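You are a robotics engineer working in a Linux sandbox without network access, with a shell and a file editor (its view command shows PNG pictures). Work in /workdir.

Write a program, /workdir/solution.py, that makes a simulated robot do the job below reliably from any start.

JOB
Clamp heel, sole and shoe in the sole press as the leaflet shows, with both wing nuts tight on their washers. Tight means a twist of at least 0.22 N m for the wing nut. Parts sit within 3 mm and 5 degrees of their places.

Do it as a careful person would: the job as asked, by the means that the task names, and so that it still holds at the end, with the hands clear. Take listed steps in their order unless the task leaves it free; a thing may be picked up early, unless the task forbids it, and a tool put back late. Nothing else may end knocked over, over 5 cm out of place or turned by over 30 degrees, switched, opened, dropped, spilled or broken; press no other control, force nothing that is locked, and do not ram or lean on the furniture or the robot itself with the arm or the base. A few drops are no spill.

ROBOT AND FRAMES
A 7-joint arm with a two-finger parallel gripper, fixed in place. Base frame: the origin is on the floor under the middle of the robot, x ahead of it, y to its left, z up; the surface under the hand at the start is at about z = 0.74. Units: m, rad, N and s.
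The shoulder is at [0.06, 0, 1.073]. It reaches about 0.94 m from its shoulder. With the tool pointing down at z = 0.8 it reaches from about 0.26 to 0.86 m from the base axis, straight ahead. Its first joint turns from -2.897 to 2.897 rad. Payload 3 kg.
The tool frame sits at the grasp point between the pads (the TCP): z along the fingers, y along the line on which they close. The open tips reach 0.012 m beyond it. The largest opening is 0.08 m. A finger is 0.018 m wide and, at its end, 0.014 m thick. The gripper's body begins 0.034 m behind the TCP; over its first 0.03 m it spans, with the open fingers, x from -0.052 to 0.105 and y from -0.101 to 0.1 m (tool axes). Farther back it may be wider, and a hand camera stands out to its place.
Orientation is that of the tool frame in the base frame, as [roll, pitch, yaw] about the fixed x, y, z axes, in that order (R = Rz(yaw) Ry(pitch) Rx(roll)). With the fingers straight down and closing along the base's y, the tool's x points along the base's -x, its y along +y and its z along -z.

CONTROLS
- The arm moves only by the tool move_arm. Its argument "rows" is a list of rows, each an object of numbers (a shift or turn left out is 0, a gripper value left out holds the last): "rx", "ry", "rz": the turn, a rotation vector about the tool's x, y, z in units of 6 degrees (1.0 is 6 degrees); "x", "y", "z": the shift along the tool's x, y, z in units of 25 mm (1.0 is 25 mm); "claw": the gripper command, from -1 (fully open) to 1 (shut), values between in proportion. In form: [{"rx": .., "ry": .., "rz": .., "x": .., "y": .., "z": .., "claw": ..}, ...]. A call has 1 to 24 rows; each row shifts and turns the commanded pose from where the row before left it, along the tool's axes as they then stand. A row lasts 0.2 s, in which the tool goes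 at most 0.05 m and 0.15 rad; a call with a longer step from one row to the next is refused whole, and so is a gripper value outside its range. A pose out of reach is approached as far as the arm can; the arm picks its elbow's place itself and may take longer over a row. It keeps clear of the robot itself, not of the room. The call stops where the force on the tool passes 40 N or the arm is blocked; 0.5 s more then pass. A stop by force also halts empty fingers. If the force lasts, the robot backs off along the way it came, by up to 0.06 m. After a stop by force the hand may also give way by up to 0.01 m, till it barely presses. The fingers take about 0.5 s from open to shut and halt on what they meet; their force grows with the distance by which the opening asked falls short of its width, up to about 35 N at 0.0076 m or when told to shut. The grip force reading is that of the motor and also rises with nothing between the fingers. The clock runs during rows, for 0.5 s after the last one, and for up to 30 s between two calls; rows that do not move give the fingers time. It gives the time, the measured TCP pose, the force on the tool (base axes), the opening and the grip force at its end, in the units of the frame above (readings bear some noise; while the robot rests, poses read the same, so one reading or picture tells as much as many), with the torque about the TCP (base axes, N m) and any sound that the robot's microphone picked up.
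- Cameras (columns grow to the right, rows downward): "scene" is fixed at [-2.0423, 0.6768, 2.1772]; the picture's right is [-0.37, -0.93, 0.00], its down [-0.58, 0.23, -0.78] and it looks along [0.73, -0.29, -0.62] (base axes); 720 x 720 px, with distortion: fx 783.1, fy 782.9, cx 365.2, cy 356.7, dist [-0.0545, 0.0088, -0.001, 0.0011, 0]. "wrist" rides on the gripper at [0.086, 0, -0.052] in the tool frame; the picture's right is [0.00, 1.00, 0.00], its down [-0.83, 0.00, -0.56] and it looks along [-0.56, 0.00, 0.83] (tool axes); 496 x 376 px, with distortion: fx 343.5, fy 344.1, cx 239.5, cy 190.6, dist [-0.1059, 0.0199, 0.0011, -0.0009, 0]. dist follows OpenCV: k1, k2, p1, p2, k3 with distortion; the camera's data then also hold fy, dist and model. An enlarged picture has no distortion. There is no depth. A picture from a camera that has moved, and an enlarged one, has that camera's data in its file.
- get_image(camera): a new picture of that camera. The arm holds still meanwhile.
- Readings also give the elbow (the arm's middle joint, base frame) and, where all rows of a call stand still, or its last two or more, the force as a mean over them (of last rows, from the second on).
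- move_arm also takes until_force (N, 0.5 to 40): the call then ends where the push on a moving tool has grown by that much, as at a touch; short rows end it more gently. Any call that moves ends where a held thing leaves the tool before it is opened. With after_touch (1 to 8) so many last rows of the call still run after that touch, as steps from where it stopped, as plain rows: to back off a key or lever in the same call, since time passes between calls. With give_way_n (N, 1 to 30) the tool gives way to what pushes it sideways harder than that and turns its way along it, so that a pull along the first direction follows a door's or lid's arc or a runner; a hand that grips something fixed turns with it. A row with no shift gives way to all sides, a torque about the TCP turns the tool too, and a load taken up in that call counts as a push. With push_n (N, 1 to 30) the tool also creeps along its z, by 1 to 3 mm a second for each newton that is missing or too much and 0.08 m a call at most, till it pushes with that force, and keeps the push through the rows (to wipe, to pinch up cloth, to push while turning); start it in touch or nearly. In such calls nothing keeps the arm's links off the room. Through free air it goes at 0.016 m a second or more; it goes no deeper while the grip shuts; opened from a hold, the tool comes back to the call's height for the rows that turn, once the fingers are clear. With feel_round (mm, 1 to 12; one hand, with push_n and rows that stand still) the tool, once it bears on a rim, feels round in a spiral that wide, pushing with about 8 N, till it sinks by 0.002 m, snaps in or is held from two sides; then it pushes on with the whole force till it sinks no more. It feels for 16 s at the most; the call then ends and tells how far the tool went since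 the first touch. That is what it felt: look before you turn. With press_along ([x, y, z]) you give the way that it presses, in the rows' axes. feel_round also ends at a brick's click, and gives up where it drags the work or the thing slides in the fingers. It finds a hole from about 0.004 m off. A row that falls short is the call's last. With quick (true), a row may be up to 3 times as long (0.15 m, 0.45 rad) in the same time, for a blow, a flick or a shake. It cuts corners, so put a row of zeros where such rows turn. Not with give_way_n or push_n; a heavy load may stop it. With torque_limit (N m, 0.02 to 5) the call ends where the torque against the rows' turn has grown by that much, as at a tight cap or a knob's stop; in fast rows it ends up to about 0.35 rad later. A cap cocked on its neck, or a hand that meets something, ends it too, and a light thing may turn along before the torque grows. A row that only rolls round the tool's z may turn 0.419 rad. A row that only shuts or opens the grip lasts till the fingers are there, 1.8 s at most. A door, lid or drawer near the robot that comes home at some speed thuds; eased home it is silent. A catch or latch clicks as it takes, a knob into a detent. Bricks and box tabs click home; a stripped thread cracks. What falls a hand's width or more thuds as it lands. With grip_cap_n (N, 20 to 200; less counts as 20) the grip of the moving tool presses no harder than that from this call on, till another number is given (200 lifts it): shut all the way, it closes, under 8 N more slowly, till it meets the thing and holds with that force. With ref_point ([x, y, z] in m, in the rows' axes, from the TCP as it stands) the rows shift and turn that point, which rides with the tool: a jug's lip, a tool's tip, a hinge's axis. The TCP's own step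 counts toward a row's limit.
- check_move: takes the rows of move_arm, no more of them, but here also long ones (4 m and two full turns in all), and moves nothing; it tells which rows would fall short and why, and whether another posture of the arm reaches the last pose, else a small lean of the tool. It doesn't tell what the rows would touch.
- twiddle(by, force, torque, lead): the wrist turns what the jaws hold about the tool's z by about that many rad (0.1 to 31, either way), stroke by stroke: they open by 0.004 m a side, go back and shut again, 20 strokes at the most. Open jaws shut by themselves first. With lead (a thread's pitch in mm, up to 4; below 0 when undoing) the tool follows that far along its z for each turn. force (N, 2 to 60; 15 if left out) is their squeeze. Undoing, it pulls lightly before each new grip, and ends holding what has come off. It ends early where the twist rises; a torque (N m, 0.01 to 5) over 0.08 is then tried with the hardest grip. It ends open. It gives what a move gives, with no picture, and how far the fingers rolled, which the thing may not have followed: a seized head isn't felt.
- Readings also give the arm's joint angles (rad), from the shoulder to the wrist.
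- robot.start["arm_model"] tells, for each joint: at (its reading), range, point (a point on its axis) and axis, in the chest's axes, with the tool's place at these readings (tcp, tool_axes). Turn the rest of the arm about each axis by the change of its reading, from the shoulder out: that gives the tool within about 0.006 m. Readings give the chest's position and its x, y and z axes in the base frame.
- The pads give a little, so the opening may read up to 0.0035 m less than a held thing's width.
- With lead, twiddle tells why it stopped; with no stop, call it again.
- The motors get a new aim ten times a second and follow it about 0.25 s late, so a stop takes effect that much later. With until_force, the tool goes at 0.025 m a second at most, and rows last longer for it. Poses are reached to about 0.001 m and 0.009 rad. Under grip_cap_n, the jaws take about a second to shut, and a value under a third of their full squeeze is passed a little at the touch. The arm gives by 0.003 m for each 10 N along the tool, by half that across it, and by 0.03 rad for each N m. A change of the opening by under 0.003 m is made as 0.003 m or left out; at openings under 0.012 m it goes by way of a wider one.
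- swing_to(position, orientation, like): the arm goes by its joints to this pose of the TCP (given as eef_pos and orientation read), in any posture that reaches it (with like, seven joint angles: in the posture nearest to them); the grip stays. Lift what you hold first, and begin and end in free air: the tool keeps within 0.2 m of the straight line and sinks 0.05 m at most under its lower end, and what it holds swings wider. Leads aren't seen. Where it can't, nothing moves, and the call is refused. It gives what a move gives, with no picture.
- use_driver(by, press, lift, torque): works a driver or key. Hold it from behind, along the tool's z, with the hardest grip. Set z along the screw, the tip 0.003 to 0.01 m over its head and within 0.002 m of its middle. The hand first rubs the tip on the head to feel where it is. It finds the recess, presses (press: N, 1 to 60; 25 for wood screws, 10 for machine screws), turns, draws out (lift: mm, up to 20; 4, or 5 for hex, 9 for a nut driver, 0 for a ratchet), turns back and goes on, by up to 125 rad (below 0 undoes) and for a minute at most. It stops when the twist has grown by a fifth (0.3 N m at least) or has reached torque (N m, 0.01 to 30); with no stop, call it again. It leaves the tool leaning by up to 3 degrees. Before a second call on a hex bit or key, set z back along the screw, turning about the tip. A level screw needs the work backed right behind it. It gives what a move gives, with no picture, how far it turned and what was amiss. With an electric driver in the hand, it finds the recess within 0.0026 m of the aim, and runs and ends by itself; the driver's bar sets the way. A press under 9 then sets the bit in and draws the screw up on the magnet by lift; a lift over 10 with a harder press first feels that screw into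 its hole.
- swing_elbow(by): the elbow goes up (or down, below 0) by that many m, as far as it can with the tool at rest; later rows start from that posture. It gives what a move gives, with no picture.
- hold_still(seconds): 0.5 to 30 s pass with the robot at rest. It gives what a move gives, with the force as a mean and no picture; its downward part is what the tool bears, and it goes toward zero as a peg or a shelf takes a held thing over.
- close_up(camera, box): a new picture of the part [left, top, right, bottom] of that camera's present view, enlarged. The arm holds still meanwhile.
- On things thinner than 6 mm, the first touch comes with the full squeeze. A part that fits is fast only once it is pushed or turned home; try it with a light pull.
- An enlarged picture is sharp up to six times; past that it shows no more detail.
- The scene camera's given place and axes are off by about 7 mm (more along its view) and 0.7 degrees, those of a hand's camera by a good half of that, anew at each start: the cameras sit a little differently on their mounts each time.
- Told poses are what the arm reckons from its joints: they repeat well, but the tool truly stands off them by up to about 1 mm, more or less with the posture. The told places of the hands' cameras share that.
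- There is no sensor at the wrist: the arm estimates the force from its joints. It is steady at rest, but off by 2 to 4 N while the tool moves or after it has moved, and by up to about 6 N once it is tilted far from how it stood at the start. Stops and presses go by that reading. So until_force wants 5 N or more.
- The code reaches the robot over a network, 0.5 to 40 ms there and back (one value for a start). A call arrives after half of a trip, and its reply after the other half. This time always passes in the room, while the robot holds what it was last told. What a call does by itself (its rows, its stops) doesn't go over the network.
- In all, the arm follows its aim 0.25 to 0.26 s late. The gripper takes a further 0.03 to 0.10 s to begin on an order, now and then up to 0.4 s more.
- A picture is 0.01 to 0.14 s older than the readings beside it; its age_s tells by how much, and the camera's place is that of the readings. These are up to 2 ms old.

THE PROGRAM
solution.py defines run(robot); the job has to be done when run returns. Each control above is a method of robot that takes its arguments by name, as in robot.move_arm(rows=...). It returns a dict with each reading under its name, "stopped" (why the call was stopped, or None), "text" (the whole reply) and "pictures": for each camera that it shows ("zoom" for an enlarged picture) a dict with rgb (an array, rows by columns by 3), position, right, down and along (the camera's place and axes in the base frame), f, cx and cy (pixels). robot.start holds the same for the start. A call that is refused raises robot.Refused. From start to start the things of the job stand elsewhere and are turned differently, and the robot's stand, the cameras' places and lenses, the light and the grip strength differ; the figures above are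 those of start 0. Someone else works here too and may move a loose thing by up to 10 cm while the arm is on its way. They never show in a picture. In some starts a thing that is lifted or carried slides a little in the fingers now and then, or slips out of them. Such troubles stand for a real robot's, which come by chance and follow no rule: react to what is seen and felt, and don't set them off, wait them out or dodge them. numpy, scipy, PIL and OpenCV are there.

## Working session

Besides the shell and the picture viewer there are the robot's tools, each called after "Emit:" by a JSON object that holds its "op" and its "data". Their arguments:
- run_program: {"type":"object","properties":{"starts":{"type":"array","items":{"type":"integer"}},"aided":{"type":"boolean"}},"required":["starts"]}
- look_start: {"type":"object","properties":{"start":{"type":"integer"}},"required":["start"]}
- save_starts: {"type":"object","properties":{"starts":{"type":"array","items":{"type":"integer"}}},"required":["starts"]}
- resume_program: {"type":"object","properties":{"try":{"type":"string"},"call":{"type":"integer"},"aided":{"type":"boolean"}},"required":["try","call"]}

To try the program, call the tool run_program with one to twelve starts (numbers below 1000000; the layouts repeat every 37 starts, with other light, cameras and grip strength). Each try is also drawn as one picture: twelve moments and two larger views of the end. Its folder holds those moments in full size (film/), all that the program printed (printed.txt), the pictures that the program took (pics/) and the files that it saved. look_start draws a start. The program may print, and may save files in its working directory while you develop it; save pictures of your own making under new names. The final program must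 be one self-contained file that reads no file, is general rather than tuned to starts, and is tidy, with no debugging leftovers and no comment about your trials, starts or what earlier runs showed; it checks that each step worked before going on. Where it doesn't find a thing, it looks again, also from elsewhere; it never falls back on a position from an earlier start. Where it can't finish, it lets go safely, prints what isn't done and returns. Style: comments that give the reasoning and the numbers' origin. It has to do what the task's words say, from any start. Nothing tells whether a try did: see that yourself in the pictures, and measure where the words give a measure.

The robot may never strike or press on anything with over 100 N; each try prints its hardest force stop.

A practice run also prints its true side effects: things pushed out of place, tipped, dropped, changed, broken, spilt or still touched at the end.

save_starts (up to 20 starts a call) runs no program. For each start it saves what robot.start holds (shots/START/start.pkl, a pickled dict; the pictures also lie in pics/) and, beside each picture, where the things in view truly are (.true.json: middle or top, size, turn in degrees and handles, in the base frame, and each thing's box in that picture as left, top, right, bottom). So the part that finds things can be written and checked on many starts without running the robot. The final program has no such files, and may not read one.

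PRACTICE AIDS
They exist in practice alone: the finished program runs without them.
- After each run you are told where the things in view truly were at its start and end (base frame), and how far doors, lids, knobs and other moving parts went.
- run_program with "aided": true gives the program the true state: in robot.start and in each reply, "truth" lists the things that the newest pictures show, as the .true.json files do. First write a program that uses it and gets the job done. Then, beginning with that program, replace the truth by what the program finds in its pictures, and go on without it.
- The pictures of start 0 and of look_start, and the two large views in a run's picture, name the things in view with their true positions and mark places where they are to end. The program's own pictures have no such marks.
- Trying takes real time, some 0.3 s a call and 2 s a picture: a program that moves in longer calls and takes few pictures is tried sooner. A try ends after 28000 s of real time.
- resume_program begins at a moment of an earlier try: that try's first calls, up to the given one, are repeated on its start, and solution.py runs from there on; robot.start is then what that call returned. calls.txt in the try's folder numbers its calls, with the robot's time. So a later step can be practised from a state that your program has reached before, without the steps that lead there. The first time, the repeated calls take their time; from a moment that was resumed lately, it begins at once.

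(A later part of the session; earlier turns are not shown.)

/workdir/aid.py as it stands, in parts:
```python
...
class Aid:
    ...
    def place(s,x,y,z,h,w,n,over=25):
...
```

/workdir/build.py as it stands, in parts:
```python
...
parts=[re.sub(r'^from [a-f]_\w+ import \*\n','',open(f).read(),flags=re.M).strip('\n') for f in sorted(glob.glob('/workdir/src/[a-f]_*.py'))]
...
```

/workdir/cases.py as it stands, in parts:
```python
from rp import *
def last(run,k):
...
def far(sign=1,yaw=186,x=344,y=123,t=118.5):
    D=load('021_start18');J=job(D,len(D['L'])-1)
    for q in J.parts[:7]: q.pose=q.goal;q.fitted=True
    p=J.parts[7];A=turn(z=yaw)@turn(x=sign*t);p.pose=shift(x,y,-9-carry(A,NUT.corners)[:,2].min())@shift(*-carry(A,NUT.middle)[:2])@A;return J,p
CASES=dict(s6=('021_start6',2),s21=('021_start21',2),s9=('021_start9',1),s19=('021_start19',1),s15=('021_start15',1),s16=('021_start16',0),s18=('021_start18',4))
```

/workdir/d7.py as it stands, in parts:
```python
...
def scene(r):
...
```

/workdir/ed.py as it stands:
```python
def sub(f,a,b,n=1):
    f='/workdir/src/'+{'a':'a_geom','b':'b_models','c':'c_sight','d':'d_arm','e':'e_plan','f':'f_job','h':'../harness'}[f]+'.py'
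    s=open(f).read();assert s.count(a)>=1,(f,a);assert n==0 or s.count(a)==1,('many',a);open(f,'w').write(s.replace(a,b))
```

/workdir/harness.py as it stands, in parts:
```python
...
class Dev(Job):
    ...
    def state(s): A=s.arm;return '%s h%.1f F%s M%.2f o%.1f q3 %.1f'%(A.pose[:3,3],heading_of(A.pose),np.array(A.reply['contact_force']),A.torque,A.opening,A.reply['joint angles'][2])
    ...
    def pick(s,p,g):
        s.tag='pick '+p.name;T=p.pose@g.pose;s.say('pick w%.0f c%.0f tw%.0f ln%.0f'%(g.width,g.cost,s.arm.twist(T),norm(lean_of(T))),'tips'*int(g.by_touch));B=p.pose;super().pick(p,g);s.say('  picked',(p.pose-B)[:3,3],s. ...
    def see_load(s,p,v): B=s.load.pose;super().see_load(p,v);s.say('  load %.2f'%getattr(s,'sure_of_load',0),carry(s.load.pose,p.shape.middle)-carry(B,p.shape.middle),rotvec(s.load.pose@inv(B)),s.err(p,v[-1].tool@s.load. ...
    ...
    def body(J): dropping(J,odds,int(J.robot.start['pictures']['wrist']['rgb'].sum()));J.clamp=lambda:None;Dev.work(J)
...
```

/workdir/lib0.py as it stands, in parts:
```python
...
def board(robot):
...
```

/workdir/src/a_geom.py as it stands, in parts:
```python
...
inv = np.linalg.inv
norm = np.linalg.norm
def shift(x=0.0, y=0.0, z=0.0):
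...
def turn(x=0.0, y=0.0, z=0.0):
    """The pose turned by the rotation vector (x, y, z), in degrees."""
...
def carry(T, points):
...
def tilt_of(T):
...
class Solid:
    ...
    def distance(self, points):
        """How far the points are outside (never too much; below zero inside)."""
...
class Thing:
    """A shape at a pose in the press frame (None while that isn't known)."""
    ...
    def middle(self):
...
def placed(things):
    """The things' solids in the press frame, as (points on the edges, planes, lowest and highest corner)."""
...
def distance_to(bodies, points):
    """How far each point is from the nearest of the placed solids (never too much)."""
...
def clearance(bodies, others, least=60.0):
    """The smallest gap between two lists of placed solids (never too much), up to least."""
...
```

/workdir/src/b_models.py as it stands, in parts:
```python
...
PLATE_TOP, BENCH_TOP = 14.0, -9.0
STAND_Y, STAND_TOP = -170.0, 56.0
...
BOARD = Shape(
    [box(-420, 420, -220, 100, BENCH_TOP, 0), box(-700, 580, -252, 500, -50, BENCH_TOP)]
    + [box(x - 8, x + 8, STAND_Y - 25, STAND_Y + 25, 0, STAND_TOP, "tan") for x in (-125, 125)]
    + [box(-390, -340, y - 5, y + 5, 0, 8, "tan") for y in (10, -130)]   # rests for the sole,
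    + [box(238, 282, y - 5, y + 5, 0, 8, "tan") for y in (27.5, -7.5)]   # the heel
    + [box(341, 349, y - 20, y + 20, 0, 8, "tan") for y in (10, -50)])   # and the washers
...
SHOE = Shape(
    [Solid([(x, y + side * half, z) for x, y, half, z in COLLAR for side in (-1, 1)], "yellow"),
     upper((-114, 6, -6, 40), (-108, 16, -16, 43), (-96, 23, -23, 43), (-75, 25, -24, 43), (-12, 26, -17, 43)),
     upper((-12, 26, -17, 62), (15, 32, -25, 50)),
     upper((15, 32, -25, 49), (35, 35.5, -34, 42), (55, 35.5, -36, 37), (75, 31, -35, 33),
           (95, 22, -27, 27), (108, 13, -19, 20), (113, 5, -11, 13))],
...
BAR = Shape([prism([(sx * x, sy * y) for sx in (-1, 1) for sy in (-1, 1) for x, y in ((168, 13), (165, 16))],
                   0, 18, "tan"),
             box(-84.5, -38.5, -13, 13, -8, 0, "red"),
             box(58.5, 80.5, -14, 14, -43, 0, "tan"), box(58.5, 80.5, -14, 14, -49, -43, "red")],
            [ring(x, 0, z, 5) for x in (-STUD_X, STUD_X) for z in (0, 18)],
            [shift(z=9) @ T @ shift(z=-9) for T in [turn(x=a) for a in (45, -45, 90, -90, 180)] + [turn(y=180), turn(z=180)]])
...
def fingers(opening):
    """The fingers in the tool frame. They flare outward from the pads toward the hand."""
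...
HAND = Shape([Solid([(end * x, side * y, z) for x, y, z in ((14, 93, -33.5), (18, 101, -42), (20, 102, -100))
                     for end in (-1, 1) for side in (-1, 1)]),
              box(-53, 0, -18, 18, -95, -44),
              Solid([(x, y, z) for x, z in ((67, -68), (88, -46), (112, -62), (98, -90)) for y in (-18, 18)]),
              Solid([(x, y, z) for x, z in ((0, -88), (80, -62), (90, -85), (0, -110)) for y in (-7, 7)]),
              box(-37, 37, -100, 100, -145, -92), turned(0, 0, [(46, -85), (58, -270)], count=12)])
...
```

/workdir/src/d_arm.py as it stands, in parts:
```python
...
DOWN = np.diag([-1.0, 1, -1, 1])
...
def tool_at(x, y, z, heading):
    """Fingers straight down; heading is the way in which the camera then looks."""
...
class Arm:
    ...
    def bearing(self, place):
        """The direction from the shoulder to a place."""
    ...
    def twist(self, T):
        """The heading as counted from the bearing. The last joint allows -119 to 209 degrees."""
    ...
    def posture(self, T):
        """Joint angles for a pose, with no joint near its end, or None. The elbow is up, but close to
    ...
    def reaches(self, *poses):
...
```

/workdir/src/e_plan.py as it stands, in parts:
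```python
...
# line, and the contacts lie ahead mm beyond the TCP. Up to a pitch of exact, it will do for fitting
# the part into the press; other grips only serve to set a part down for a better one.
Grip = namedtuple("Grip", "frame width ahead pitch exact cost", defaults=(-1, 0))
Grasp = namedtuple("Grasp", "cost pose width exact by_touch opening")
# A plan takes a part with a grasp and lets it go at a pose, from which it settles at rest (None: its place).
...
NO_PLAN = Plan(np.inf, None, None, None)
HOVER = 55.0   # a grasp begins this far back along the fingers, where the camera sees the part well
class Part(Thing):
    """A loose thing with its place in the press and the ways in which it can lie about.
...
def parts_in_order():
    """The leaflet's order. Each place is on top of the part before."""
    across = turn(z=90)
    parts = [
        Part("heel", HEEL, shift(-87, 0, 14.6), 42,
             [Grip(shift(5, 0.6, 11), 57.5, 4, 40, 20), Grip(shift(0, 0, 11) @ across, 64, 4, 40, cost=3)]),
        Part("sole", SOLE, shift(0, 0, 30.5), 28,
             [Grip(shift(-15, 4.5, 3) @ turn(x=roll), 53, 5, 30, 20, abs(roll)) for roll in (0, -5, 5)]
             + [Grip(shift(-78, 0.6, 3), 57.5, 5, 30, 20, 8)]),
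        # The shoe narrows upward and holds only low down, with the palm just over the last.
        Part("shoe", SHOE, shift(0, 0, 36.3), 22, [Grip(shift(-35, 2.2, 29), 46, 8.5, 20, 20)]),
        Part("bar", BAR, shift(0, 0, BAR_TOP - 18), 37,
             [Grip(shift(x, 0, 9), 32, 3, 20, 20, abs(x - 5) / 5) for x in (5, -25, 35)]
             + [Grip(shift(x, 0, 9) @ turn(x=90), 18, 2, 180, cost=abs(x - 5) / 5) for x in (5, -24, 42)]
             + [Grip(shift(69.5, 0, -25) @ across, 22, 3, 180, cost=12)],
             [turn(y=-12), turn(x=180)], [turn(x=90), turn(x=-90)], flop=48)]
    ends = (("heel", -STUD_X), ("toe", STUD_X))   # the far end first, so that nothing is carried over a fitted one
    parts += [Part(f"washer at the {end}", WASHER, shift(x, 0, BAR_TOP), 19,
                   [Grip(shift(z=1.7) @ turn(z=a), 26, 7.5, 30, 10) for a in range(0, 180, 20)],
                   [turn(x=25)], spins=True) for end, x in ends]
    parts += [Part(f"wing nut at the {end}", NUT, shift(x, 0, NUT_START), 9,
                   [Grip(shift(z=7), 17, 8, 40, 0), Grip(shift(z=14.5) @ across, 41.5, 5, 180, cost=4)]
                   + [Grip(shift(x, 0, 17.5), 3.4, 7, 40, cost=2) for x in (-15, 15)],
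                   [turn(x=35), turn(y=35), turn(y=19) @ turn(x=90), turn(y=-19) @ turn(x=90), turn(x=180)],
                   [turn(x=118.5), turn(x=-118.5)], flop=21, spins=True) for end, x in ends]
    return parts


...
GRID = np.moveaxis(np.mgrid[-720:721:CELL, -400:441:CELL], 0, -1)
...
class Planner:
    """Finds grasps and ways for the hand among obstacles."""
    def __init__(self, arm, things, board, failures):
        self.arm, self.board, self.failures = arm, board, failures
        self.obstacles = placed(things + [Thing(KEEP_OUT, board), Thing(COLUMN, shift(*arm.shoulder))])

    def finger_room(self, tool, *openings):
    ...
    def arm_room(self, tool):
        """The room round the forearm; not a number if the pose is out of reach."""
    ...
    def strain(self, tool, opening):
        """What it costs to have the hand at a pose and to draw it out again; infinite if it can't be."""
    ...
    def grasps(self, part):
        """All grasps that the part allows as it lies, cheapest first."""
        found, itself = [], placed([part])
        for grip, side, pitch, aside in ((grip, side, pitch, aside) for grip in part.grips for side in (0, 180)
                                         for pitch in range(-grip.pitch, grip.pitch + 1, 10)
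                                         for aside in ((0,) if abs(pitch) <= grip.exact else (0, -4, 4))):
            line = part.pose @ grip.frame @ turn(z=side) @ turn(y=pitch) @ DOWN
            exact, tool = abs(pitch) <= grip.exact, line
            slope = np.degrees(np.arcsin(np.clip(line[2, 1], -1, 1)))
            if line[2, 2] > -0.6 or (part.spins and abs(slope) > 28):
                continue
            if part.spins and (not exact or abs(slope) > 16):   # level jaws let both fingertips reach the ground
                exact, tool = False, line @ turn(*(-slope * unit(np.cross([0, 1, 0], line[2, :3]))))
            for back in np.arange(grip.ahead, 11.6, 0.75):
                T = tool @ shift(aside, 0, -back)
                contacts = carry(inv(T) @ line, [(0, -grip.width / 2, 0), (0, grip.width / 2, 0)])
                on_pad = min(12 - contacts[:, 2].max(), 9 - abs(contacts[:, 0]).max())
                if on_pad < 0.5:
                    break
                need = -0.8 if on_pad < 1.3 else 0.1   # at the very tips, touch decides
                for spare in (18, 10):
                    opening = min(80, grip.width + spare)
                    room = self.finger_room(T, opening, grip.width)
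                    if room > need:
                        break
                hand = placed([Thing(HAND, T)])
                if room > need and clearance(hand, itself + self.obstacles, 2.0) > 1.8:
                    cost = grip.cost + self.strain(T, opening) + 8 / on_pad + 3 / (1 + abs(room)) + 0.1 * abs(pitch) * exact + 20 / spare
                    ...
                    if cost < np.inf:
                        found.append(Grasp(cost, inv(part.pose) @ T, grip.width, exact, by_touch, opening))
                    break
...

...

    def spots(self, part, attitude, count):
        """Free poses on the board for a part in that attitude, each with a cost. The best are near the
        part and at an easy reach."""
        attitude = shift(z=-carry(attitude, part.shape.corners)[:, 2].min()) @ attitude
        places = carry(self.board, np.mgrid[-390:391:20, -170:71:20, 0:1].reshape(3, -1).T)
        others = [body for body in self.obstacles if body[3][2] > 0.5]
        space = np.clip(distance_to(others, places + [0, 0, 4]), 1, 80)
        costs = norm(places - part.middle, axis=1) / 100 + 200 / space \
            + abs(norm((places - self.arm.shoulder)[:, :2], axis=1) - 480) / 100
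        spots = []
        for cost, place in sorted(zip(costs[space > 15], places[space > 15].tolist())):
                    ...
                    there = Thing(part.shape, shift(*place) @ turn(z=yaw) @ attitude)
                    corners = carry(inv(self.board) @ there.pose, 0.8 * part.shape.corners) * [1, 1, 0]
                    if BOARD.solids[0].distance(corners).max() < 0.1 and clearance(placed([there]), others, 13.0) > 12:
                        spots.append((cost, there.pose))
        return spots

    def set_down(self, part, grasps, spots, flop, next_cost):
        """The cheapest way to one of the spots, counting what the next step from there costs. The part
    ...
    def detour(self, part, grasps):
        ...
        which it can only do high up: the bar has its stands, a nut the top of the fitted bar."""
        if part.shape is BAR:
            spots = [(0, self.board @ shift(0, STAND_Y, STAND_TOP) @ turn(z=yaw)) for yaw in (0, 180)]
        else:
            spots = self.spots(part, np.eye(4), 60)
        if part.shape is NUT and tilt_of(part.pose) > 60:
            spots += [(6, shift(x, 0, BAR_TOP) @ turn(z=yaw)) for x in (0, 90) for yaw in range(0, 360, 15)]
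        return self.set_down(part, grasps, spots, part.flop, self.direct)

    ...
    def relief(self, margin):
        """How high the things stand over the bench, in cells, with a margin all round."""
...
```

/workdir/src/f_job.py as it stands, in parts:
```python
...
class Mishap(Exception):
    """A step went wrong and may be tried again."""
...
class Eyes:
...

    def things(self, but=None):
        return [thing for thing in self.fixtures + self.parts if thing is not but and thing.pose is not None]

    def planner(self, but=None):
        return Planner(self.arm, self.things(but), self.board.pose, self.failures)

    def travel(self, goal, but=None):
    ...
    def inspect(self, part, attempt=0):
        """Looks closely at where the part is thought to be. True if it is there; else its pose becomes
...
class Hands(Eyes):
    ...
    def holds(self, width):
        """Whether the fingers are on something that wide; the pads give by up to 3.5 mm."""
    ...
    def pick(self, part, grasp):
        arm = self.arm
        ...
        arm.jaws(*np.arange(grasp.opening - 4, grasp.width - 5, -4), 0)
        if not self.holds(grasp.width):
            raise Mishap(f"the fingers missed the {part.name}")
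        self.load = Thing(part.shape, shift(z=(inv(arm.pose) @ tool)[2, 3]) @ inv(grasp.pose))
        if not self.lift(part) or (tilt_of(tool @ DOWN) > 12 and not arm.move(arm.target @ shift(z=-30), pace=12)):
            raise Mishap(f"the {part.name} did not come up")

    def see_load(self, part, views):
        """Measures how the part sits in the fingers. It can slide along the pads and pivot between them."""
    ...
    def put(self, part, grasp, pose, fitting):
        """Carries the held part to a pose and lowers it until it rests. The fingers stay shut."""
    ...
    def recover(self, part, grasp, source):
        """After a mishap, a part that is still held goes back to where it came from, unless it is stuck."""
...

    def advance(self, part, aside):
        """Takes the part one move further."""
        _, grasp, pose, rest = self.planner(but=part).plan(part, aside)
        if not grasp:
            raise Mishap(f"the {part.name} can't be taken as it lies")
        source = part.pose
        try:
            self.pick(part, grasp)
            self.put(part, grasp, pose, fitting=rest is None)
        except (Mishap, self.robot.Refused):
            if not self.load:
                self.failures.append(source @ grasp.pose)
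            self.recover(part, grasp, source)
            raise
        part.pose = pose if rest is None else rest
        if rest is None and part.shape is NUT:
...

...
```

```bash
cd /workdir && export OMP_NUM_THREADS=1 OPENBLAS_NUM_THREADS=1; cp -r src old/src_v3; cat > p1.py <<'E'
from ed import sub
sub('e','''# the part into the press; other grips only serve to set a part down for a better one.
Grip = namedtuple("Grip", "frame width ahead pitch exact cost", defaults=(-1, 0))
Grasp = namedtuple("Grasp", "cost pose width exact by_touch opening")''','''# the part into the press; other grips only serve to set a part down for a better one. In a rough
# grip the part may turn as the fingers close, so it can only be brought out into the open.
Grip = namedtuple("Grip", "frame width ahead pitch exact cost rough", defaults=(-1, 0, False))
Grasp = namedtuple("Grasp", "cost pose width exact rough by_touch opening")''')
sub('e','''[Grip(shift(5, 0.6, 11), 57.5, 4, 40, 20), Grip(shift(0, 0, 11) @ across, 64, 4, 40, cost=3)]),''',
'''[Grip(shift(5, 0.6, 11), 57.5, 4, 50, 20), Grip(shift(0, 0, 11) @ across, 64, 4, 50, cost=3)]
             + [Grip(shift(2, 0.6, 11) @ turn(z=a), 62, 4, 40, rough=True) for a in (-22, 22)]),'''.replace('[Grip(shift(5','[Grip(shift(5',1))
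sub('e','''[Grip(shift(-15, 4.5, 3) @ turn(x=roll), 53, 5, 30, 20, abs(roll)) for roll in (0, -5, 5)]
             + [Grip(shift(-78, 0.6, 3), 57.5, 5, 30, 20, 8)]),''','''[Grip(shift(x, y, 3) @ turn(x=roll), width, 5, 40, 20, abs(roll) - (x + 15) / 8) for roll in (0, -5, 5)
              for x, y, width in ((-15, 4.5, 53), (-42, 2.5, 53), (-68, 0.8, 57.5), (-88, 0.4, 57.5))]),''')
sub('e','''        Part("shoe", SHOE, shift(0, 0, 36.3), 22, [Grip(shift(-35, 2.2, 29), 46, 8.5, 20, 20)]),''',
'''        Part("shoe", SHOE, shift(0, 0, 36.3), 22,
             [Grip(shift(-35, 2.2, 29), 46, 8.5, 20, 20), Grip(shift(-62, 1, 29), 46, 8.5, 20, cost=4),
              Grip(shift(-2, 4.5, 20), 48, 8.5, 50, cost=4), Grip(shift(42, 0, 12), 72, 7, 50, cost=10)]),''')
sub('e','''                   + [Grip(shift(x, 0, 17.5), 3.4, 7, 40, cost=2) for x in (-15, 15)],''','''                   + [Grip(shift(x, 0, 17.5), 3.4, 7, 40, cost=2) for x in (-15, 15)]
                   + [Grip(shift(z=8) @ turn(z=a), 21, 6, 50, rough=True) for a in (-45, -22, 22, 45)]
                   + [Grip(shift(x, 0, z) @ turn(y=a) @ across, width, 5, 180, rough=True)
                      for x, z, a, width in ((5.5, 11.5, -42, 35), (-5.5, 11.5, 42, 35), (0, 8, 90, 18))],''')
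sub('e','26, 7.5, 30, 10)','26, 7.5, 50, 10)')
sub('e','''        self.arm, self.board, self.failures = arm, board, failures
''','''        self.arm, self.board, self.failures = arm, board, failures
        self.reserved = []   # room that has to stay free when a part is set down
''')
sub('e','(0, -4, 4))):','(0, -3.5, 3.5, -7, 7))):')
sub('e','room = self.finger_room(T, opening, grip.width)','room = self.finger_room(T, opening, grip.width - 4)   # the pads give')
sub('e','grip.width, exact, by_touch, opening))','grip.width, exact, grip.rough, by_touch, opening))')
sub('e','''        places = carry(self.board, np.mgrid[-390:391:20, -170:71:20, 0:1].reshape(3, -1).T)
        others = [body for body in self.obstacles if body[3][2] > 0.5]
        space = np.clip(distance_to(others, places + [0, 0, 4]), 1, 80)
        costs = norm(places - part.middle, axis=1) / 100 + 200 / space \\
            + abs(norm((places - self.arm.shoulder)[:, :2], axis=1) - 480) / 100
''','''        places = carry(self.board, [(x, y, BENCH_TOP * (abs(x) > 420)) for x in range(-470, 491, 20) for y in range(-170, 71, 20)
                                    if not 400 < abs(x) < 460])
        space = np.clip(distance_to(self.above(0), places + [0, 0, 4]), 1, 80)
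        costs = norm(places - part.middle, axis=1) / 100 + 200 / space + 3 * (places[:, 2] < 0) \\
            + abs(norm((places - self.arm.shoulder)[:, :2], axis=1) - 480) / 100
''')
sub('e','''                    corners = carry(inv(self.board) @ there.pose, 0.8 * part.shape.corners) * [1, 1, 0]
                    if BOARD.solids[0].distance(corners).max() < 0.1 and clearance(placed([there]), others, 13.0) > 12:
''','''                    corners = carry(inv(self.board) @ there.pose, 0.8 * part.shape.corners) * [1, 1, 0] + [0, 0, place[2]]
                    if BOARD.solids[place[2] < 0].distance(corners).max() < 0.1 and \\
                            clearance(placed([there]), self.above(place[2]), 13.0) > 12:
''')
sub('e','''    def spots(self, part, attitude, count):
        """Free poses on the board for a part in that attitude, each with a cost. The best are near the
        part and at an easy reach."""''','''    def above(self, level):
        return [body for body in self.obstacles + self.reserved if body[3][2] > level + 0.5]

    def spots(self, part, attitude, count):
        """Free poses on the board, or on the bench beside it, for a part in that attitude, each with a
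        cost. The best are near the part and at an easy reach."""''')
sub('e','''        if part.shape is BAR:
            spots = [(0, self.board @ shift(0, STAND_Y, STAND_TOP) @ turn(z=yaw)) for yaw in (0, 180)]
        else:
            spots = self.spots(part, np.eye(4), 60)
''','''        if part.shape is BAR and not self.reserved:
            spots = [(0, self.board @ shift(0, STAND_Y, STAND_TOP) @ turn(z=yaw)) for yaw in (0, 180)]
        else:
            spots = self.spots(part, part.rests[part.shape is BAR], 60)
''')
sub('e','return self.set_down(part, grasps, spots, part.flop, self.direct)','return self.set_down(part, [grasp for grasp in grasps if not grasp.rough], spots, part.flop, self.direct)')

sub('f','''    def things(self, but=None):
        return [thing for thing in self.fixtures + self.parts if thing is not but and thing.pose is not None]

    def planner(self, but=None):
        return Planner(self.arm, self.things(but), self.board.pose, self.failures)
''','''    def things(self, but=None):
        return [thing for thing in self.fixtures + self.parts if thing is not but and thing.pose is not None]

    def planner(self, but=None, nor=()):
        return Planner(self.arm, [thing for thing in self.things(but) if thing not in nor], self.board.pose, self.failures)
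''')
sub('f','''    def advance(self, part, aside):
        """Takes the part one move further."""
        _, grasp, pose, rest = self.planner(but=part).plan(part, aside)
        if not grasp:
            raise Mishap(f"the {part.name} can't be taken as it lies")
        source = part.pose
        try:
            self.pick(part, grasp)
            self.put(part, grasp, pose, fitting=rest is None)
        except (Mishap, self.robot.Refused):
            if not self.load:
                self.failures.append(source @ grasp.pose)
            self.recover(part, grasp, source)
            raise
''','''    def in_the_way(self, part):
        """Loose parts without which the hand could get at this one, each with the room that the hand needs."""
        loose = [other for other in self.things(but=part) if other in self.parts and not other.fitted]
        loose.sort(key=lambda other: clearance(placed([part]), placed([other]), 150.0))
        for gone in [[other] for other in loose[:3]] + [loose] * bool(loose):
            grasp = self.planner(but=part, nor=gone).plan(part).grasp
            if grasp:
                room = placed(Thing(shape, part.pose @ grasp.pose @ shift(z=z)) for shape in (HAND, fingers(80)) for z in (0, -HOVER))
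                yield min(gone, key=lambda other: clearance(room, placed([other]), 150.0)), room

    def advance(self, part, aside):
        """Takes the part one move further, or else makes room for that."""
        plan = self.planner(but=part).plan(part, aside)
        if plan.grasp:
            return self.carry_out(part, plan)
        for other, room in self.in_the_way(part):
            if not self.inspect(other):
                return
            planner = self.planner(but=other)
            planner.reserved = room
            plan = planner.plan(other, aside=True)
            if plan.grasp:
                return self.carry_out(other, plan)
        raise Mishap(f"the {part.name} can't be taken as it lies")

    def carry_out(self, part, plan):
        source, (_, grasp, pose, rest) = part.pose, plan
        try:
            self.failures.append(source @ grasp.pose)
            grasp = self.pick(part, grasp)
            self.failures.pop()
            self.put(part, grasp, pose, fitting=rest is None)
        except (Mishap, self.robot.Refused):
            self.recover(part, grasp, source)
            raise
''')
sub('f','''        if not self.holds(grasp.width):
            raise Mishap(f"the fingers missed the {part.name}")
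''','''        if grasp.rough and arm.opening > 10:
            grasp = grasp._replace(width=arm.opening + 1)
        if not self.holds(grasp.width):
            raise Mishap(f"the fingers missed the {part.name}")
''')
sub('f','''            raise Mishap(f"the {part.name} did not come up")
''','''            raise Mishap(f"the {part.name} did not come up")
        return grasp
''')
sub('h',"B=p.pose;super().pick(p,g);s.say('  picked',(p.pose-B)[:3,3],s.state())","B=p.pose;r=super().pick(p,g);s.say('  picked',(p.pose-B)[:3,3],s.state());return r")
sub('h',"s.say('pick w%.0f","s.say('pick',p.name[:4],'w%.0f")
E
python p1.py; cat >> cases.py <<'E'
def desc(J,p,plan):
    g=plan.grasp;T=p.pose@g.pose
    return '%s w%.0f%s c%.0f ln%.0f tw%.0f -> %s %s ln%.0f'%(p.name[:4],g.width,'r'*g.rough,plan.cost,tilt_of(T@DOWN),J.arm.twist(T),'goal' if plan.rest is None else six(plan.rest),'t%.0f'%tilt_of(plan.pose),tilt_of(plan.pose@g.pose@DOWN))
def solve(J,p,say=print):
    """plays the planner through to the goal"""
    for k in range(5):
        t=time.time();q=p;plan=J.planner(p).plan(p)
        if not plan.grasp:
            for q,room in J.in_the_way(p):
                P=J.planner(q);P.reserved=room;plan=P.plan(q,True)
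                if plan.grasp: break
        if not plan.grasp: say('    NOPLAN %.0fs'%(time.time()-t));return -1
        say('   ',desc(J,q,plan),'%.0fs'%(time.time()-t))
        if plan.rest is None: return k
        q.pose=plan.rest
    return -2
E
cat > e4.py <<'E'
from cases import *
for n,c in CASES.items():
    J,p=last(*c);print(n,p.name,six(p.pose));solve(J,p)
for s in (1,-1):
    J,p=far(s);print('far',s);solve(J,p)
E
python e4.py
```

```text
s6 shoe (-66.1 -91.2 6.6 y11.4 t12.4)
    bar w32 c22 ln10 tw86 -> (210.0 -130.0 35.8 y150.0 t12.0) t12 ln12 5s
    shoe w46 c9 ln12 tw86 -> goal t0 ln0 1s
s21 shoe (-107.5 -106.0 7.7 y18.7 t9.0)
    bar w32 c19 ln1 tw101 -> (50.0 -130.0 35.8 y30.0 t12.0) t12 ln12 7s
    shoe w46 c24 ln9 tw95 -> (-250.0 -110.0 0.0 y90.0 t0.0) t0 ln0 2s
    shoe w46 c7 ln0 tw156 -> goal t0 ln0 1s
s9 sole (-313.6 -106.8 4.7 y103.1 t2.3)
    shoe w46 c21 ln3 tw158 -> (-250.0 10.0 0.0 y-60.0 t0.0) t0 ln0 7s
    sole w53 c12 ln2 tw162 -> goal t0 ln0 3s
s19 sole (-323.2 6.2 6.1 y75.8 t9.0)
    shoe w46 c20 ln3 tw-18 -> (-250.0 -150.0 0.0 y30.0 t0.0) t0 ln0 8s
    sole w53 c13 ln9 tw-37 -> goal t0 ln0 3s
s15 sole (-108.1 -112.7 7.5 y16.4 t10.7)
    shoe w46 c21 ln3 tw-30 -> (-290.0 -50.0 0.0 y-90.0 t0.0) t0 ln0 16s
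    sole w58 c55 ln31 tw79 -> (250.0 -150.0 0.0 y150.0 t0.0) t0 ln30 5s
    sole w53 c11 ln0 tw88 -> goal t0 ln0 3s
s16 heel (31.3 -120.4 -0.6 y-38.3 t0.9)
    bar w32 c24 ln8 tw86 -> (270.0 -110.0 35.8 y150.0 t12.0) t12 ln12 5s
    heel w58 c12 ln1 tw51 -> goal t0 ln0 2s
s18 washer at the heel (-24.2 -38.5 13.8 y157.8 t0.5)
    NOPLAN 8s
far 1
    NOPLAN 1s
far -1
    NOPLAN 1s
```

```bash
cd /workdir && export OMP_NUM_THREADS=1 OPENBLAS_NUM_THREADS=1; cat > e5.py <<'E'
from cases import *
J,p=far(1);P=J.planner(p);A=J.arm;print(A.shoulder,A.bearing(p.middle))
for h in (30,45,60,75):
  for pitch in (20,30,40,50):
    T=tool_at(*p.middle[:2],5,h)@turn(y=-pitch)@shift(z=-3);hv=T@shift(z=-55)
    a=A.posture(T)
    print(h,pitch,T[:3,2],[int(A.reaches(X)) for X in (T,shift(z=50)@T,hv,shift(z=90)@hv)],'f%.1f hand%.1f arm%.1f out%s strain%.1f'%(P.finger_room(T,45,31),clearance(placed([Thing(HAND,T)]),P.obstacles),P.arm_room(T),[round(P.room(X,45)) for X in (T@shift(z=-18),hv,shift(z=90)@hv)],P.strain(T,45)),a)
for g in p.grips[-3:]:
    L=p.pose@g.frame;print(L[:3,1],L[:3,3])
E
python e5.py
```

```text
[-116.11 -599.98  323.97] 57.526840593940086
30 20 [ 0.3   0.17 -0.94] [0, 0, 1, 1] f-4.3 hand-10.1 armnan out[-10, -6, 29] straininf None
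30 30 [ 0.43  0.25 -0.87] [1, 1, 1, 1] f-4.2 hand-15.7 arm-50.3 out[-15, -5, 32] straininf [ 0.3   1.36 -0.13  0.84 -0.29  0.52  0.79]
30 40 [ 0.56  0.32 -0.77] [1, 1, 1, 1] f-4.2 hand-18.6 arm-34.5 out[-18, 0, 33] straininf [ 0.38  1.33 -0.28  0.96 -0.46  0.31  1.05]
30 50 [ 0.66  0.38 -0.64] [1, 1, 1, 1] f-4.2 hand-19.8 arm-3.8 out[-18, -15, 23] straininf [ 0.48  1.37 -0.5   1.   -0.67  0.17  1.43]
45 20 [ 0.24  0.24 -0.94] [0, 1, 1, 1] f-4.3 hand-12.0 armnan out[-11, 6, 40] straininf None
45 30 [ 0.35  0.35 -0.87] [1, 1, 1, 1] f-3.8 hand-14.5 arm-48.9 out[-10, 15, 48] straininf [ 0.27  1.32 -0.08  0.92 -0.15  0.39  0.39]
45 40 [ 0.45  0.45 -0.77] [1, 1, 1, 1] f-3.9 hand-16.6 arm-35.4 out[-10, 17, 43] straininf [ 0.32  1.31 -0.2   1.04 -0.22  0.13  0.55]
45 50 [ 0.54  0.54 -0.64] [1, 1, 1, 1] f-3.9 hand-19.8 arm-20.0 out[-18, -6, 39] straininf [ 0.45  1.39 -0.43  1.07 -0.14 -0.1   0.69]
60 20 [ 0.17  0.3  -0.94] [0, 1, 1, 1] f-0.9 hand-8.9 armnan out[0, 24, 55] straininf None
60 30 [ 0.25  0.43 -0.87] [1, 1, 1, 1] f-0.9 hand-5.5 arm-33.7 out[7, 34, 60] straininf [ 0.21  1.32  0.02  0.94  0.03  0.36 -0.08]
60 40 [ 0.32  0.56 -0.77] [1, 1, 1, 1] f-0.8 hand-13.3 arm-49.7 out[-9, 17, 55] straininf [ 0.2   1.31  0.04  1.06  0.04  0.08 -0.11]
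60 50 [ 0.38  0.66 -0.64] [1, 1, 1, 1] f-1.2 hand-19.8 arm-42.9 out[-18, -9, 37] straininf [ 0.17  1.36  0.09  1.07  0.01 -0.16 -0.13]
75 20 [ 0.09  0.33 -0.94] [0, 1, 1, 1] f2.5 hand7.7 armnan out[10, 43, 58] straininf None
75 30 [ 0.13  0.48 -0.87] [1, 1, 1, 1] f1.7 hand3.4 arm-1.6 out[8, 40, 58] straininf [ 0.16  1.33  0.1   0.9   0.2   0.42 -0.53]
75 40 [ 0.17  0.62 -0.77] [1, 1, 1, 1] f1.3 hand-8.2 arm-15.1 out[-3, 17, 53] straininf [ 0.09  1.32  0.24  1.03  0.31  0.17 -0.74]
75 50 [ 0.2   0.74 -0.64] [1, 1, 1, 1] f1.3 hand-19.8 arm-11.3 out[-18, -4, 39] straininf [-0.03  1.38  0.5   1.04  0.46 -0.02 -1.11]
[ 0.8  -0.51  0.32] [338.52 122.51  -1.77]
[ 0.68  0.66 -0.32] [349.46 123.66  -1.77]
[-0.09  0.87 -0.48] [344.31 120.03  -0.1 ]
```

```bash
cd /workdir && P=runs/022_start20/pics; F=$(ls $P/*zoom.png); python mont.py 3 0.8 $(echo "$F" | sed -n '8,13p') $(echo "$F" | tail -3)
```

```text
(no output)
```

View /workdir/m.png

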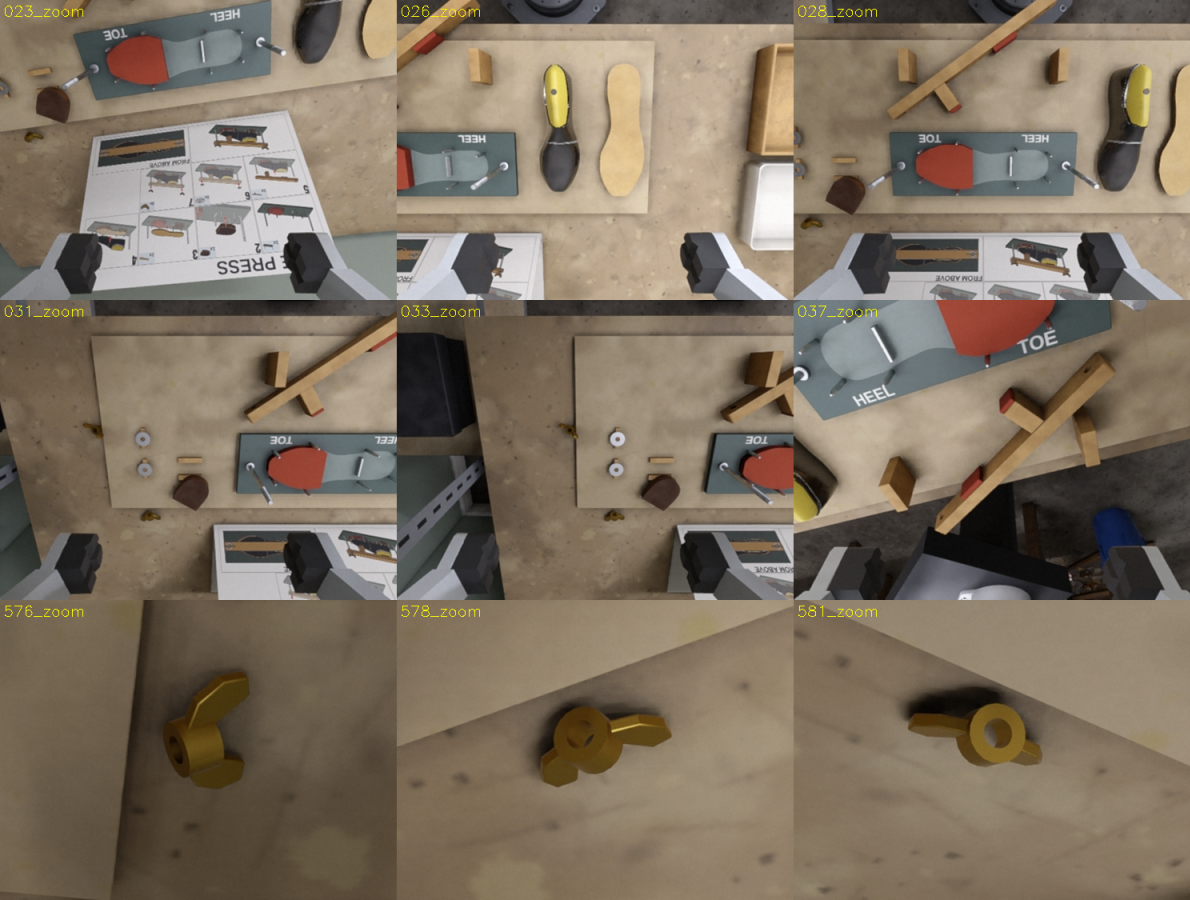

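```bash
cd /workdir && export OMP_NUM_THREADS=1 OPENBLAS_NUM_THREADS=1; sed -i "s/    p=J.parts\[7\];A=turn/    J.leaflet.pose=shift(8,246,-9);p=J.parts[7];A=turn/" cases.py; sed -i 's/for h in (30,45,60,75)/for h in (60,75,90,105)/; s/for pitch in (20,30,40,50)/for pitch in (25,30,35,40,50)/' e5.py; python e5.py; cat > e4.py <<'E'
from cases import *
for s in (1,-1):
    J,p=far(s);print('far',s,p.pose[:3,2]);solve(J,p)
E
python e4.py
```

```text
[-116.11 -599.98  323.97] 57.526840593940086
60 25 [ 0.21  0.37 -0.91] [1, 1, 1, 1] f-1.4 hand5.5 arm-15.2 out[9, 43, 60] straininf [ 0.21  1.35  0.01  0.83  0.02  0.52 -0.07]
60 30 [ 0.25  0.43 -0.87] [1, 1, 1, 1] f-0.9 hand-4.0 arm-33.7 out[8, 40, 60] straininf [ 0.21  1.32  0.02  0.94  0.03  0.36 -0.08]
60 35 [ 0.29  0.5  -0.82] [1, 1, 1, 1] f-0.7 hand-13.3 arm-48.6 out[1, 31, 60] straininf [ 0.2   1.3   0.03  1.01  0.04  0.21 -0.09]
60 40 [ 0.32  0.56 -0.77] [1, 1, 1, 1] f-0.8 hand-13.3 arm-49.7 out[-9, 17, 55] straininf [ 0.2   1.31  0.04  1.06  0.04  0.08 -0.11]
60 50 [ 0.38  0.66 -0.64] [1, 1, 1, 1] f-1.2 hand-19.8 arm-42.9 out[-18, -9, 37] straininf [ 0.17  1.36  0.09  1.07  0.01 -0.16 -0.13]
75 25 [ 0.11  0.41 -0.91] [1, 1, 1, 1] f2.0 hand5.1 arm8.2 out[9, 43, 60] strain17.1 [ 0.17  1.37  0.06  0.78  0.15  0.58 -0.46]
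75 30 [ 0.13  0.48 -0.87] [1, 1, 1, 1] f1.7 hand3.4 arm-1.6 out[8, 40, 60] straininf [ 0.16  1.33  0.1   0.9   0.2   0.42 -0.53]
75 35 [ 0.15  0.55 -0.82] [1, 1, 1, 1] f1.5 hand-3.8 arm-9.5 out[7, 31, 60] straininf [ 0.13  1.32  0.16  0.98  0.26  0.29 -0.62]
75 40 [ 0.17  0.62 -0.77] [1, 1, 1, 1] f1.3 hand-8.2 arm-15.1 out[-3, 17, 53] straininf [ 0.09  1.32  0.24  1.03  0.31  0.17 -0.74]
75 50 [ 0.2   0.74 -0.64] [1, 1, 1, 1] f1.3 hand-19.8 arm-11.3 out[-18, -4, 39] straininf [-0.03  1.38  0.5   1.04  0.46 -0.02 -1.11]
90 25 [ 0.    0.42 -0.91] [0, 1, 1, 1] f2.0 hand4.2 armnan out[11, 43, 60] straininf None
90 30 [ 0.    0.5  -0.87] [1, 1, 1, 1] f1.7 hand-4.2 arm30.0 out[10, 40, 60] straininf [ 0.12  1.38  0.14  0.78  0.32  0.58 -0.9 ]
90 35 [ 0.    0.57 -0.82] [1, 1, 1, 1] f1.5 hand-13.7 arm28.8 out[1, 31, 60] straininf [ 0.09  1.35  0.2   0.87  0.41  0.47 -1.02]
90 40 [ 0.    0.64 -0.77] [1, 1, 1, 1] f1.3 hand-14.8 arm28.9 out[-10, 17, 60] straininf [ 0.06  1.34  0.27  0.92  0.51  0.39 -1.16]
90 50 [ 0.    0.77 -0.64] [1, 1, 1, 1] f1.3 hand-19.8 arm30.0 out[-18, -9, 60] straininf [-0.04  1.37  0.46  0.97  0.72  0.27 -1.52]
105 25 [-0.11  0.41 -0.91] [0, 0, 1, 1] f2.0 hand4.2 armnan out[9, 43, 60] straininf None
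105 30 [-0.13  0.48 -0.87] [0, 1, 1, 1] f1.7 hand3.2 armnan out[8, 40, 60] straininf None
105 35 [-0.15  0.55 -0.82] [0, 1, 1, 1] f1.5 hand-3.8 armnan out[6, 31, 60] straininf None
105 40 [-0.17  0.62 -0.77] [1, 1, 1, 1] f1.3 hand-8.2 arm30.0 out[-3, 18, 60] straininf [ 0.04  1.44  0.27  0.7   0.51  0.68 -1.37]
105 50 [-0.2   0.74 -0.64] [1, 1, 1, 1] f1.3 hand-19.8 arm30.0 out[-18, -4, 60] straininf [ 0.    1.43  0.32  0.77  0.77  0.63 -1.64]
[ 0.8  -0.51  0.32] [338.52 122.51  -1.77]
[ 0.68  0.66 -0.32] [349.46 123.66  -1.77]
[-0.09  0.87 -0.48] [344.31 120.03  -0.1 ]
far 1 [-0.09  0.87 -0.48]
    NOPLAN 1s
far -1 [ 0.09 -0.87 -0.48]
    NOPLAN 1s
```

```bash
cd /workdir && export OMP_NUM_THREADS=1 OPENBLAS_NUM_THREADS=1; sed -i 's/for h in (60,75,90,105)/for h in (222,237,252)/; s/turn(y=-pitch)/turn(y=pitch)/' e5.py; python e5.py
```

```text
[-116.11 -599.98  323.97] 57.526840593940086
222 25 [ 0.31  0.28 -0.91] [1, 1, 1, 1] f-5.2 hand22.1 arm-32.5 out[9, 32, 60] straininf [ 0.26  1.37 -0.06  0.79 -0.13  0.57 -2.73]
222 30 [ 0.37  0.33 -0.87] [1, 1, 1, 1] f-5.1 hand19.2 arm-49.6 out[8, 32, 60] straininf [ 0.27  1.33 -0.09  0.91 -0.18  0.41 -2.67]
222 35 [ 0.43  0.38 -0.82] [1, 1, 1, 1] f-4.8 hand13.1 arm-49.9 out[7, 33, 60] straininf [ 0.3   1.31 -0.14  0.98 -0.23  0.28 -2.58]
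222 40 [ 0.48  0.43 -0.77] [1, 1, 1, 1] f-4.5 hand6.9 arm-33.4 out[6, 22, 60] straininf [ 0.34  1.32 -0.22  1.03 -0.27  0.15 -2.48]
222 50 [ 0.57  0.51 -0.64] [1, 1, 1, 1] f-4.1 hand-8.6 arm-24.2 out[-7, -5, 43] straininf [ 0.48  1.39 -0.5   1.07 -0.22 -0.06 -2.28]
237 25 [ 0.23  0.35 -0.91] [1, 1, 1, 1] f-1.5 hand23.4 arm-18.7 out[9, 43, 60] straininf [ 0.22  1.36 -0.    0.82 -0.    0.52 -3.13]
237 30 [ 0.27  0.42 -0.87] [1, 1, 1, 1] f-2.1 hand19.2 arm-38.5 out[8, 40, 60] straininf [ 0.22  1.32 -0.    0.94 -0.01  0.36 -3.13]
237 35 [ 0.31  0.48 -0.82] [1, 1, 1, 1] f-1.8 hand13.1 arm-49.7 out[7, 38, 60] straininf [ 0.22  1.31 -0.01  1.01 -0.01  0.21 -3.12]
237 40 [ 0.35  0.54 -0.77] [1, 1, 1, 1] f-1.2 hand6.9 arm-50.0 out[6, 24, 58] straininf [ 0.22  1.31 -0.01  1.06 -0.01  0.08 -3.12]
237 50 [ 0.42  0.64 -0.64] [1, 1, 1, 1] f-1.3 hand-3.9 arm-40.0 out[4, 8, 38] straininf [ 0.23  1.36 -0.02  1.07 -0.   -0.16 -3.11]
252 25 [ 0.13  0.4  -0.91] [1, 1, 1, 1] f2.0 hand21.9 arm3.7 out[9, 43, 60] straininf [ 0.18  1.37  0.06  0.79  0.13  0.56 -3.52]
252 30 [ 0.15  0.48 -0.87] [1, 1, 1, 1] f1.7 hand18.1 arm-11.0 out[8, 40, 60] straininf [ 0.14  1.33  0.14  0.91  0.09  0.4  -3.55]
252 35 [ 0.18  0.55 -0.82] [1, 1, 1, 1] f1.5 hand13.1 arm-26.4 out[7, 36, 60] straininf [ 0.07  1.32  0.24  0.99 -0.    0.26 -3.55]
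252 40 [ 0.2   0.61 -0.77] [1, 1, 1, 1] f1.3 hand6.9 arm-37.6 out[6, 32, 53] straininf [ 0.01  1.34  0.33  1.04 -0.09  0.14 -3.55]
252 50 [ 0.24  0.73 -0.64] [1, 1, 1, 1] f1.3 hand-3.9 arm-33.3 out[4, 22, 36] straininf [-0.09  1.42  0.49  1.06 -0.26 -0.07 -3.55]
[ 0.8  -0.51  0.32] [338.52 122.51  -1.77]
[ 0.68  0.66 -0.32] [349.46 123.66  -1.77]
[-0.09  0.87 -0.48] [344.31 120.03  -0.1 ]
```

```bash
cd /workdir && export OMP_NUM_THREADS=1 OPENBLAS_NUM_THREADS=1; cat > p1.py <<'E'
from ed import sub
sub('e','''    def grasps(self, part):
        """All grasps that the part allows as it lies, cheapest first."""
        found, itself = [], placed([part])
        for grip, side, pitch, aside in ((grip, side, pitch, aside) for grip in part.grips for side in (0, 180)
                                         for pitch in range(-grip.pitch, grip.pitch + 1, 10)
                                         for aside in ((0,) if abs(pitch) <= grip.exact else (0, -3.5, 3.5, -7, 7))):
''','''    def grasps(self, part, thorough=False):
        """The grasps that the part allows as it lies, cheapest first. A thorough search goes in finer
        steps, and also tries the rough grips and the corners of the pads."""
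        found, itself = [], placed([part])
        asides = (0, -4, 4) + (-7, 7) * thorough
        for grip, side, pitch, aside in ((grip, side, pitch, aside) for grip in part.grips if thorough or not grip.rough
                                         for side in (0, 180)
                                         for pitch in np.arange(-grip.pitch, grip.pitch + 1, 2.5 if thorough else 10)
                                         for aside in ((0,) if abs(pitch) <= grip.exact else asides)):
''')
sub('e','for spare in (18, 10):','for spare in (18, 10) + (6,) * thorough:')
sub('e','''        grasps = self.grasps(part)
        plan = NO_PLAN if''','''        grasps = self.grasps(part) or self.grasps(part, thorough=True)
        plan = NO_PLAN if''')
sub('e','''for x, z, a, width in ((5.5, 11.5, -42, 35), (-5.5, 11.5, 42, 35), (0, 8, 90, 18))],''','''for x, z, a, width in ((5.5, 11.5, -42, 35), (1.5, 14, -18, 40), (-1.5, 14, 18, 40),
                                             (-5.5, 11.5, 42, 35), (0, 8, 90, 18))],''')
E
python p1.py; cat > e4.py <<'E'
from cases import *
for n,c in list(CASES.items())[-1:]:
    J,p=last(*c);print(n,p.name,six(p.pose));solve(J,p)
for y in (180,186,192):
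    J,p=far(1,y);print('far',y);solve(J,p)
E
python e4.py
```

```text
s18 washer at the heel (-24.2 -38.5 13.8 y157.8 t0.5)
    wash w26 c49 ln30 tw17 -> (-30.0 -130.0 0.0 y-150.0 t0.0) t0 ln30 28s
    wash w26 c13 ln0 tw-10 -> goal t0 ln0 1s
far 180
    wing w40r c90 ln23 tw16 -> (230.0 -170.0 12.7 y150.0 t118.5) t119 ln23 79s
    wing w42 c43 ln38 tw9 -> (0.0 0.0 132.8 y-120.0 t0.0) t10 ln70 4s
    wing w17 c8 ln0 tw-19 -> goal t0 ln0 1s
far 186
    wing w40r c81 ln25 tw22 -> (230.0 -170.0 12.7 y156.0 t118.5) t119 ln25 54s
    wing w42 c43 ln38 tw14 -> (0.0 0.0 132.8 y-120.0 t0.0) t10 ln70 5s
    wing w17 c8 ln0 tw-19 -> goal t0 ln0 2s
far 192
    NOPLAN 10s
```

```bash
cd /workdir && export OMP_NUM_THREADS=1 OPENBLAS_NUM_THREADS=1; cat > e6.py <<'E'
from cases import *
from d7 import scene
k,att,N=int(sys.argv[1]),float(sys.argv[2]),int(sys.argv[3]);rng=np.random.default_rng(0)
J=scene('021_start6')
for q in J.parts[:k]: q.pose=q.goal;q.fitted=True
p=J.parts[k];P=J.planner(p)
R=P.relief(0.1);im=cv2.resize(cv2.cvtColor(np.clip(R.T*1.6+40,0,255).astype(np.uint8),cv2.COLOR_GRAY2BGR),None,fx=8,fy=8,interpolation=0)
n=0;c=[0,0,0];t=time.time()
while n<N:
    x,y=rng.uniform(-260,300),rng.uniform(-240,160);A=turn(z=rng.uniform(0,360))@turn(x=att)
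    z=14 if abs(x)<165 and abs(y)<55 else 0 if -215<y<95 else -9
    p.pose=shift(x,y,z-carry(A,p.shape.corners)[:,2].min())@A
    if clearance(placed([p]),P.obstacles)<-0.3: continue
    n+=1;r=0 if P.grasps(p) else 1 if P.grasps(p,True) else 2;c[r]+=1
    cv2.circle(im,tuple(((p.middle[:2]-GRID[0,0])+4).astype(int).tolist()),4,[(0,200,0),(0,220,255),(0,0,255)][r],-1)
print(c,time.time()-t);cv2.imwrite('cov%s.png'%sys.argv[4],im[::-1][220:720,400:1100])
E
(python e6.py 4 0 120 a; python e6.py 6 0 120 b) & python e6.py 6 118.5 160 c; wait; python mont.py 2 0.9 cova.png covb.png covc.png
```

```text
[101, 6, 13] 494.64802837371826
[98, 41, 21] 529.844685792923
Still running in the background as job /tmp/bash_jobs.1000/ec463b304ba3 (pid 6469).
```

View /workdir/m.png

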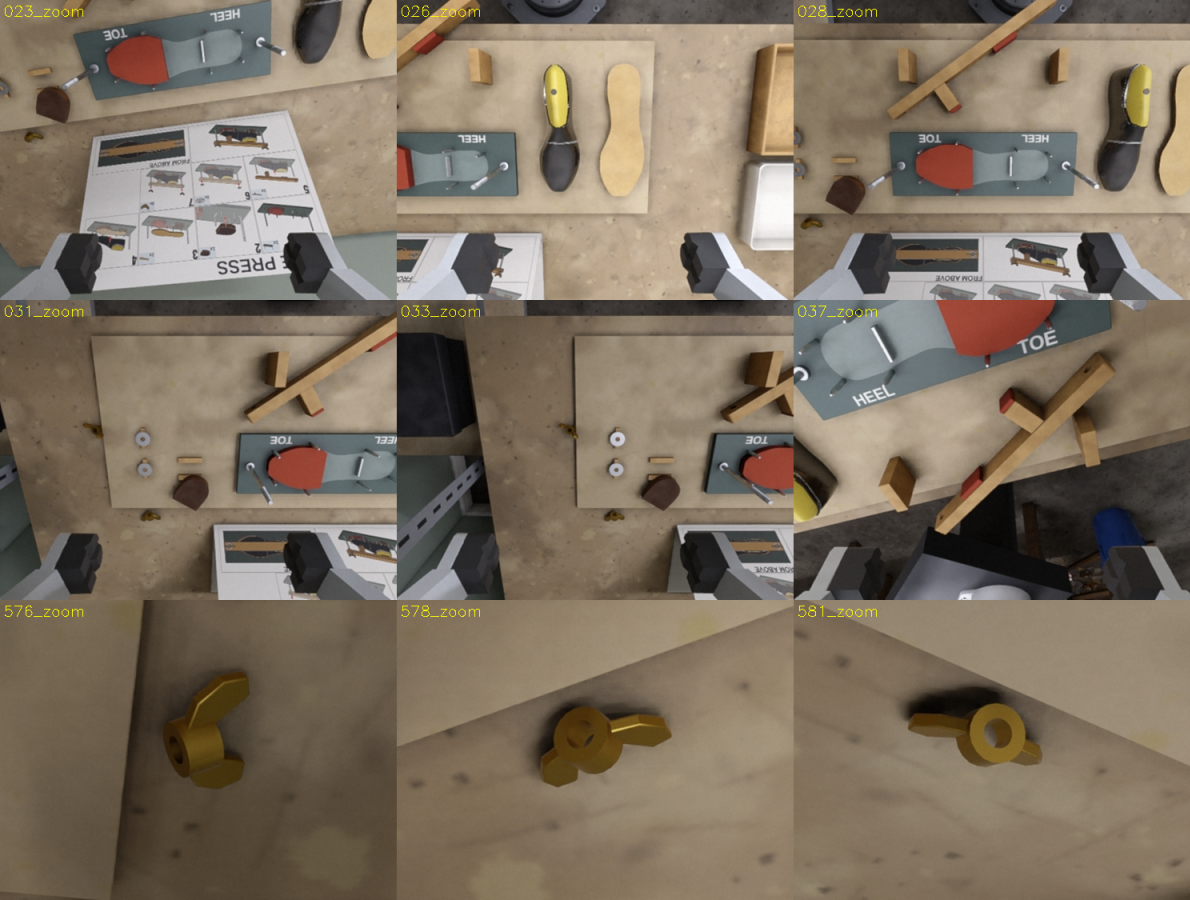

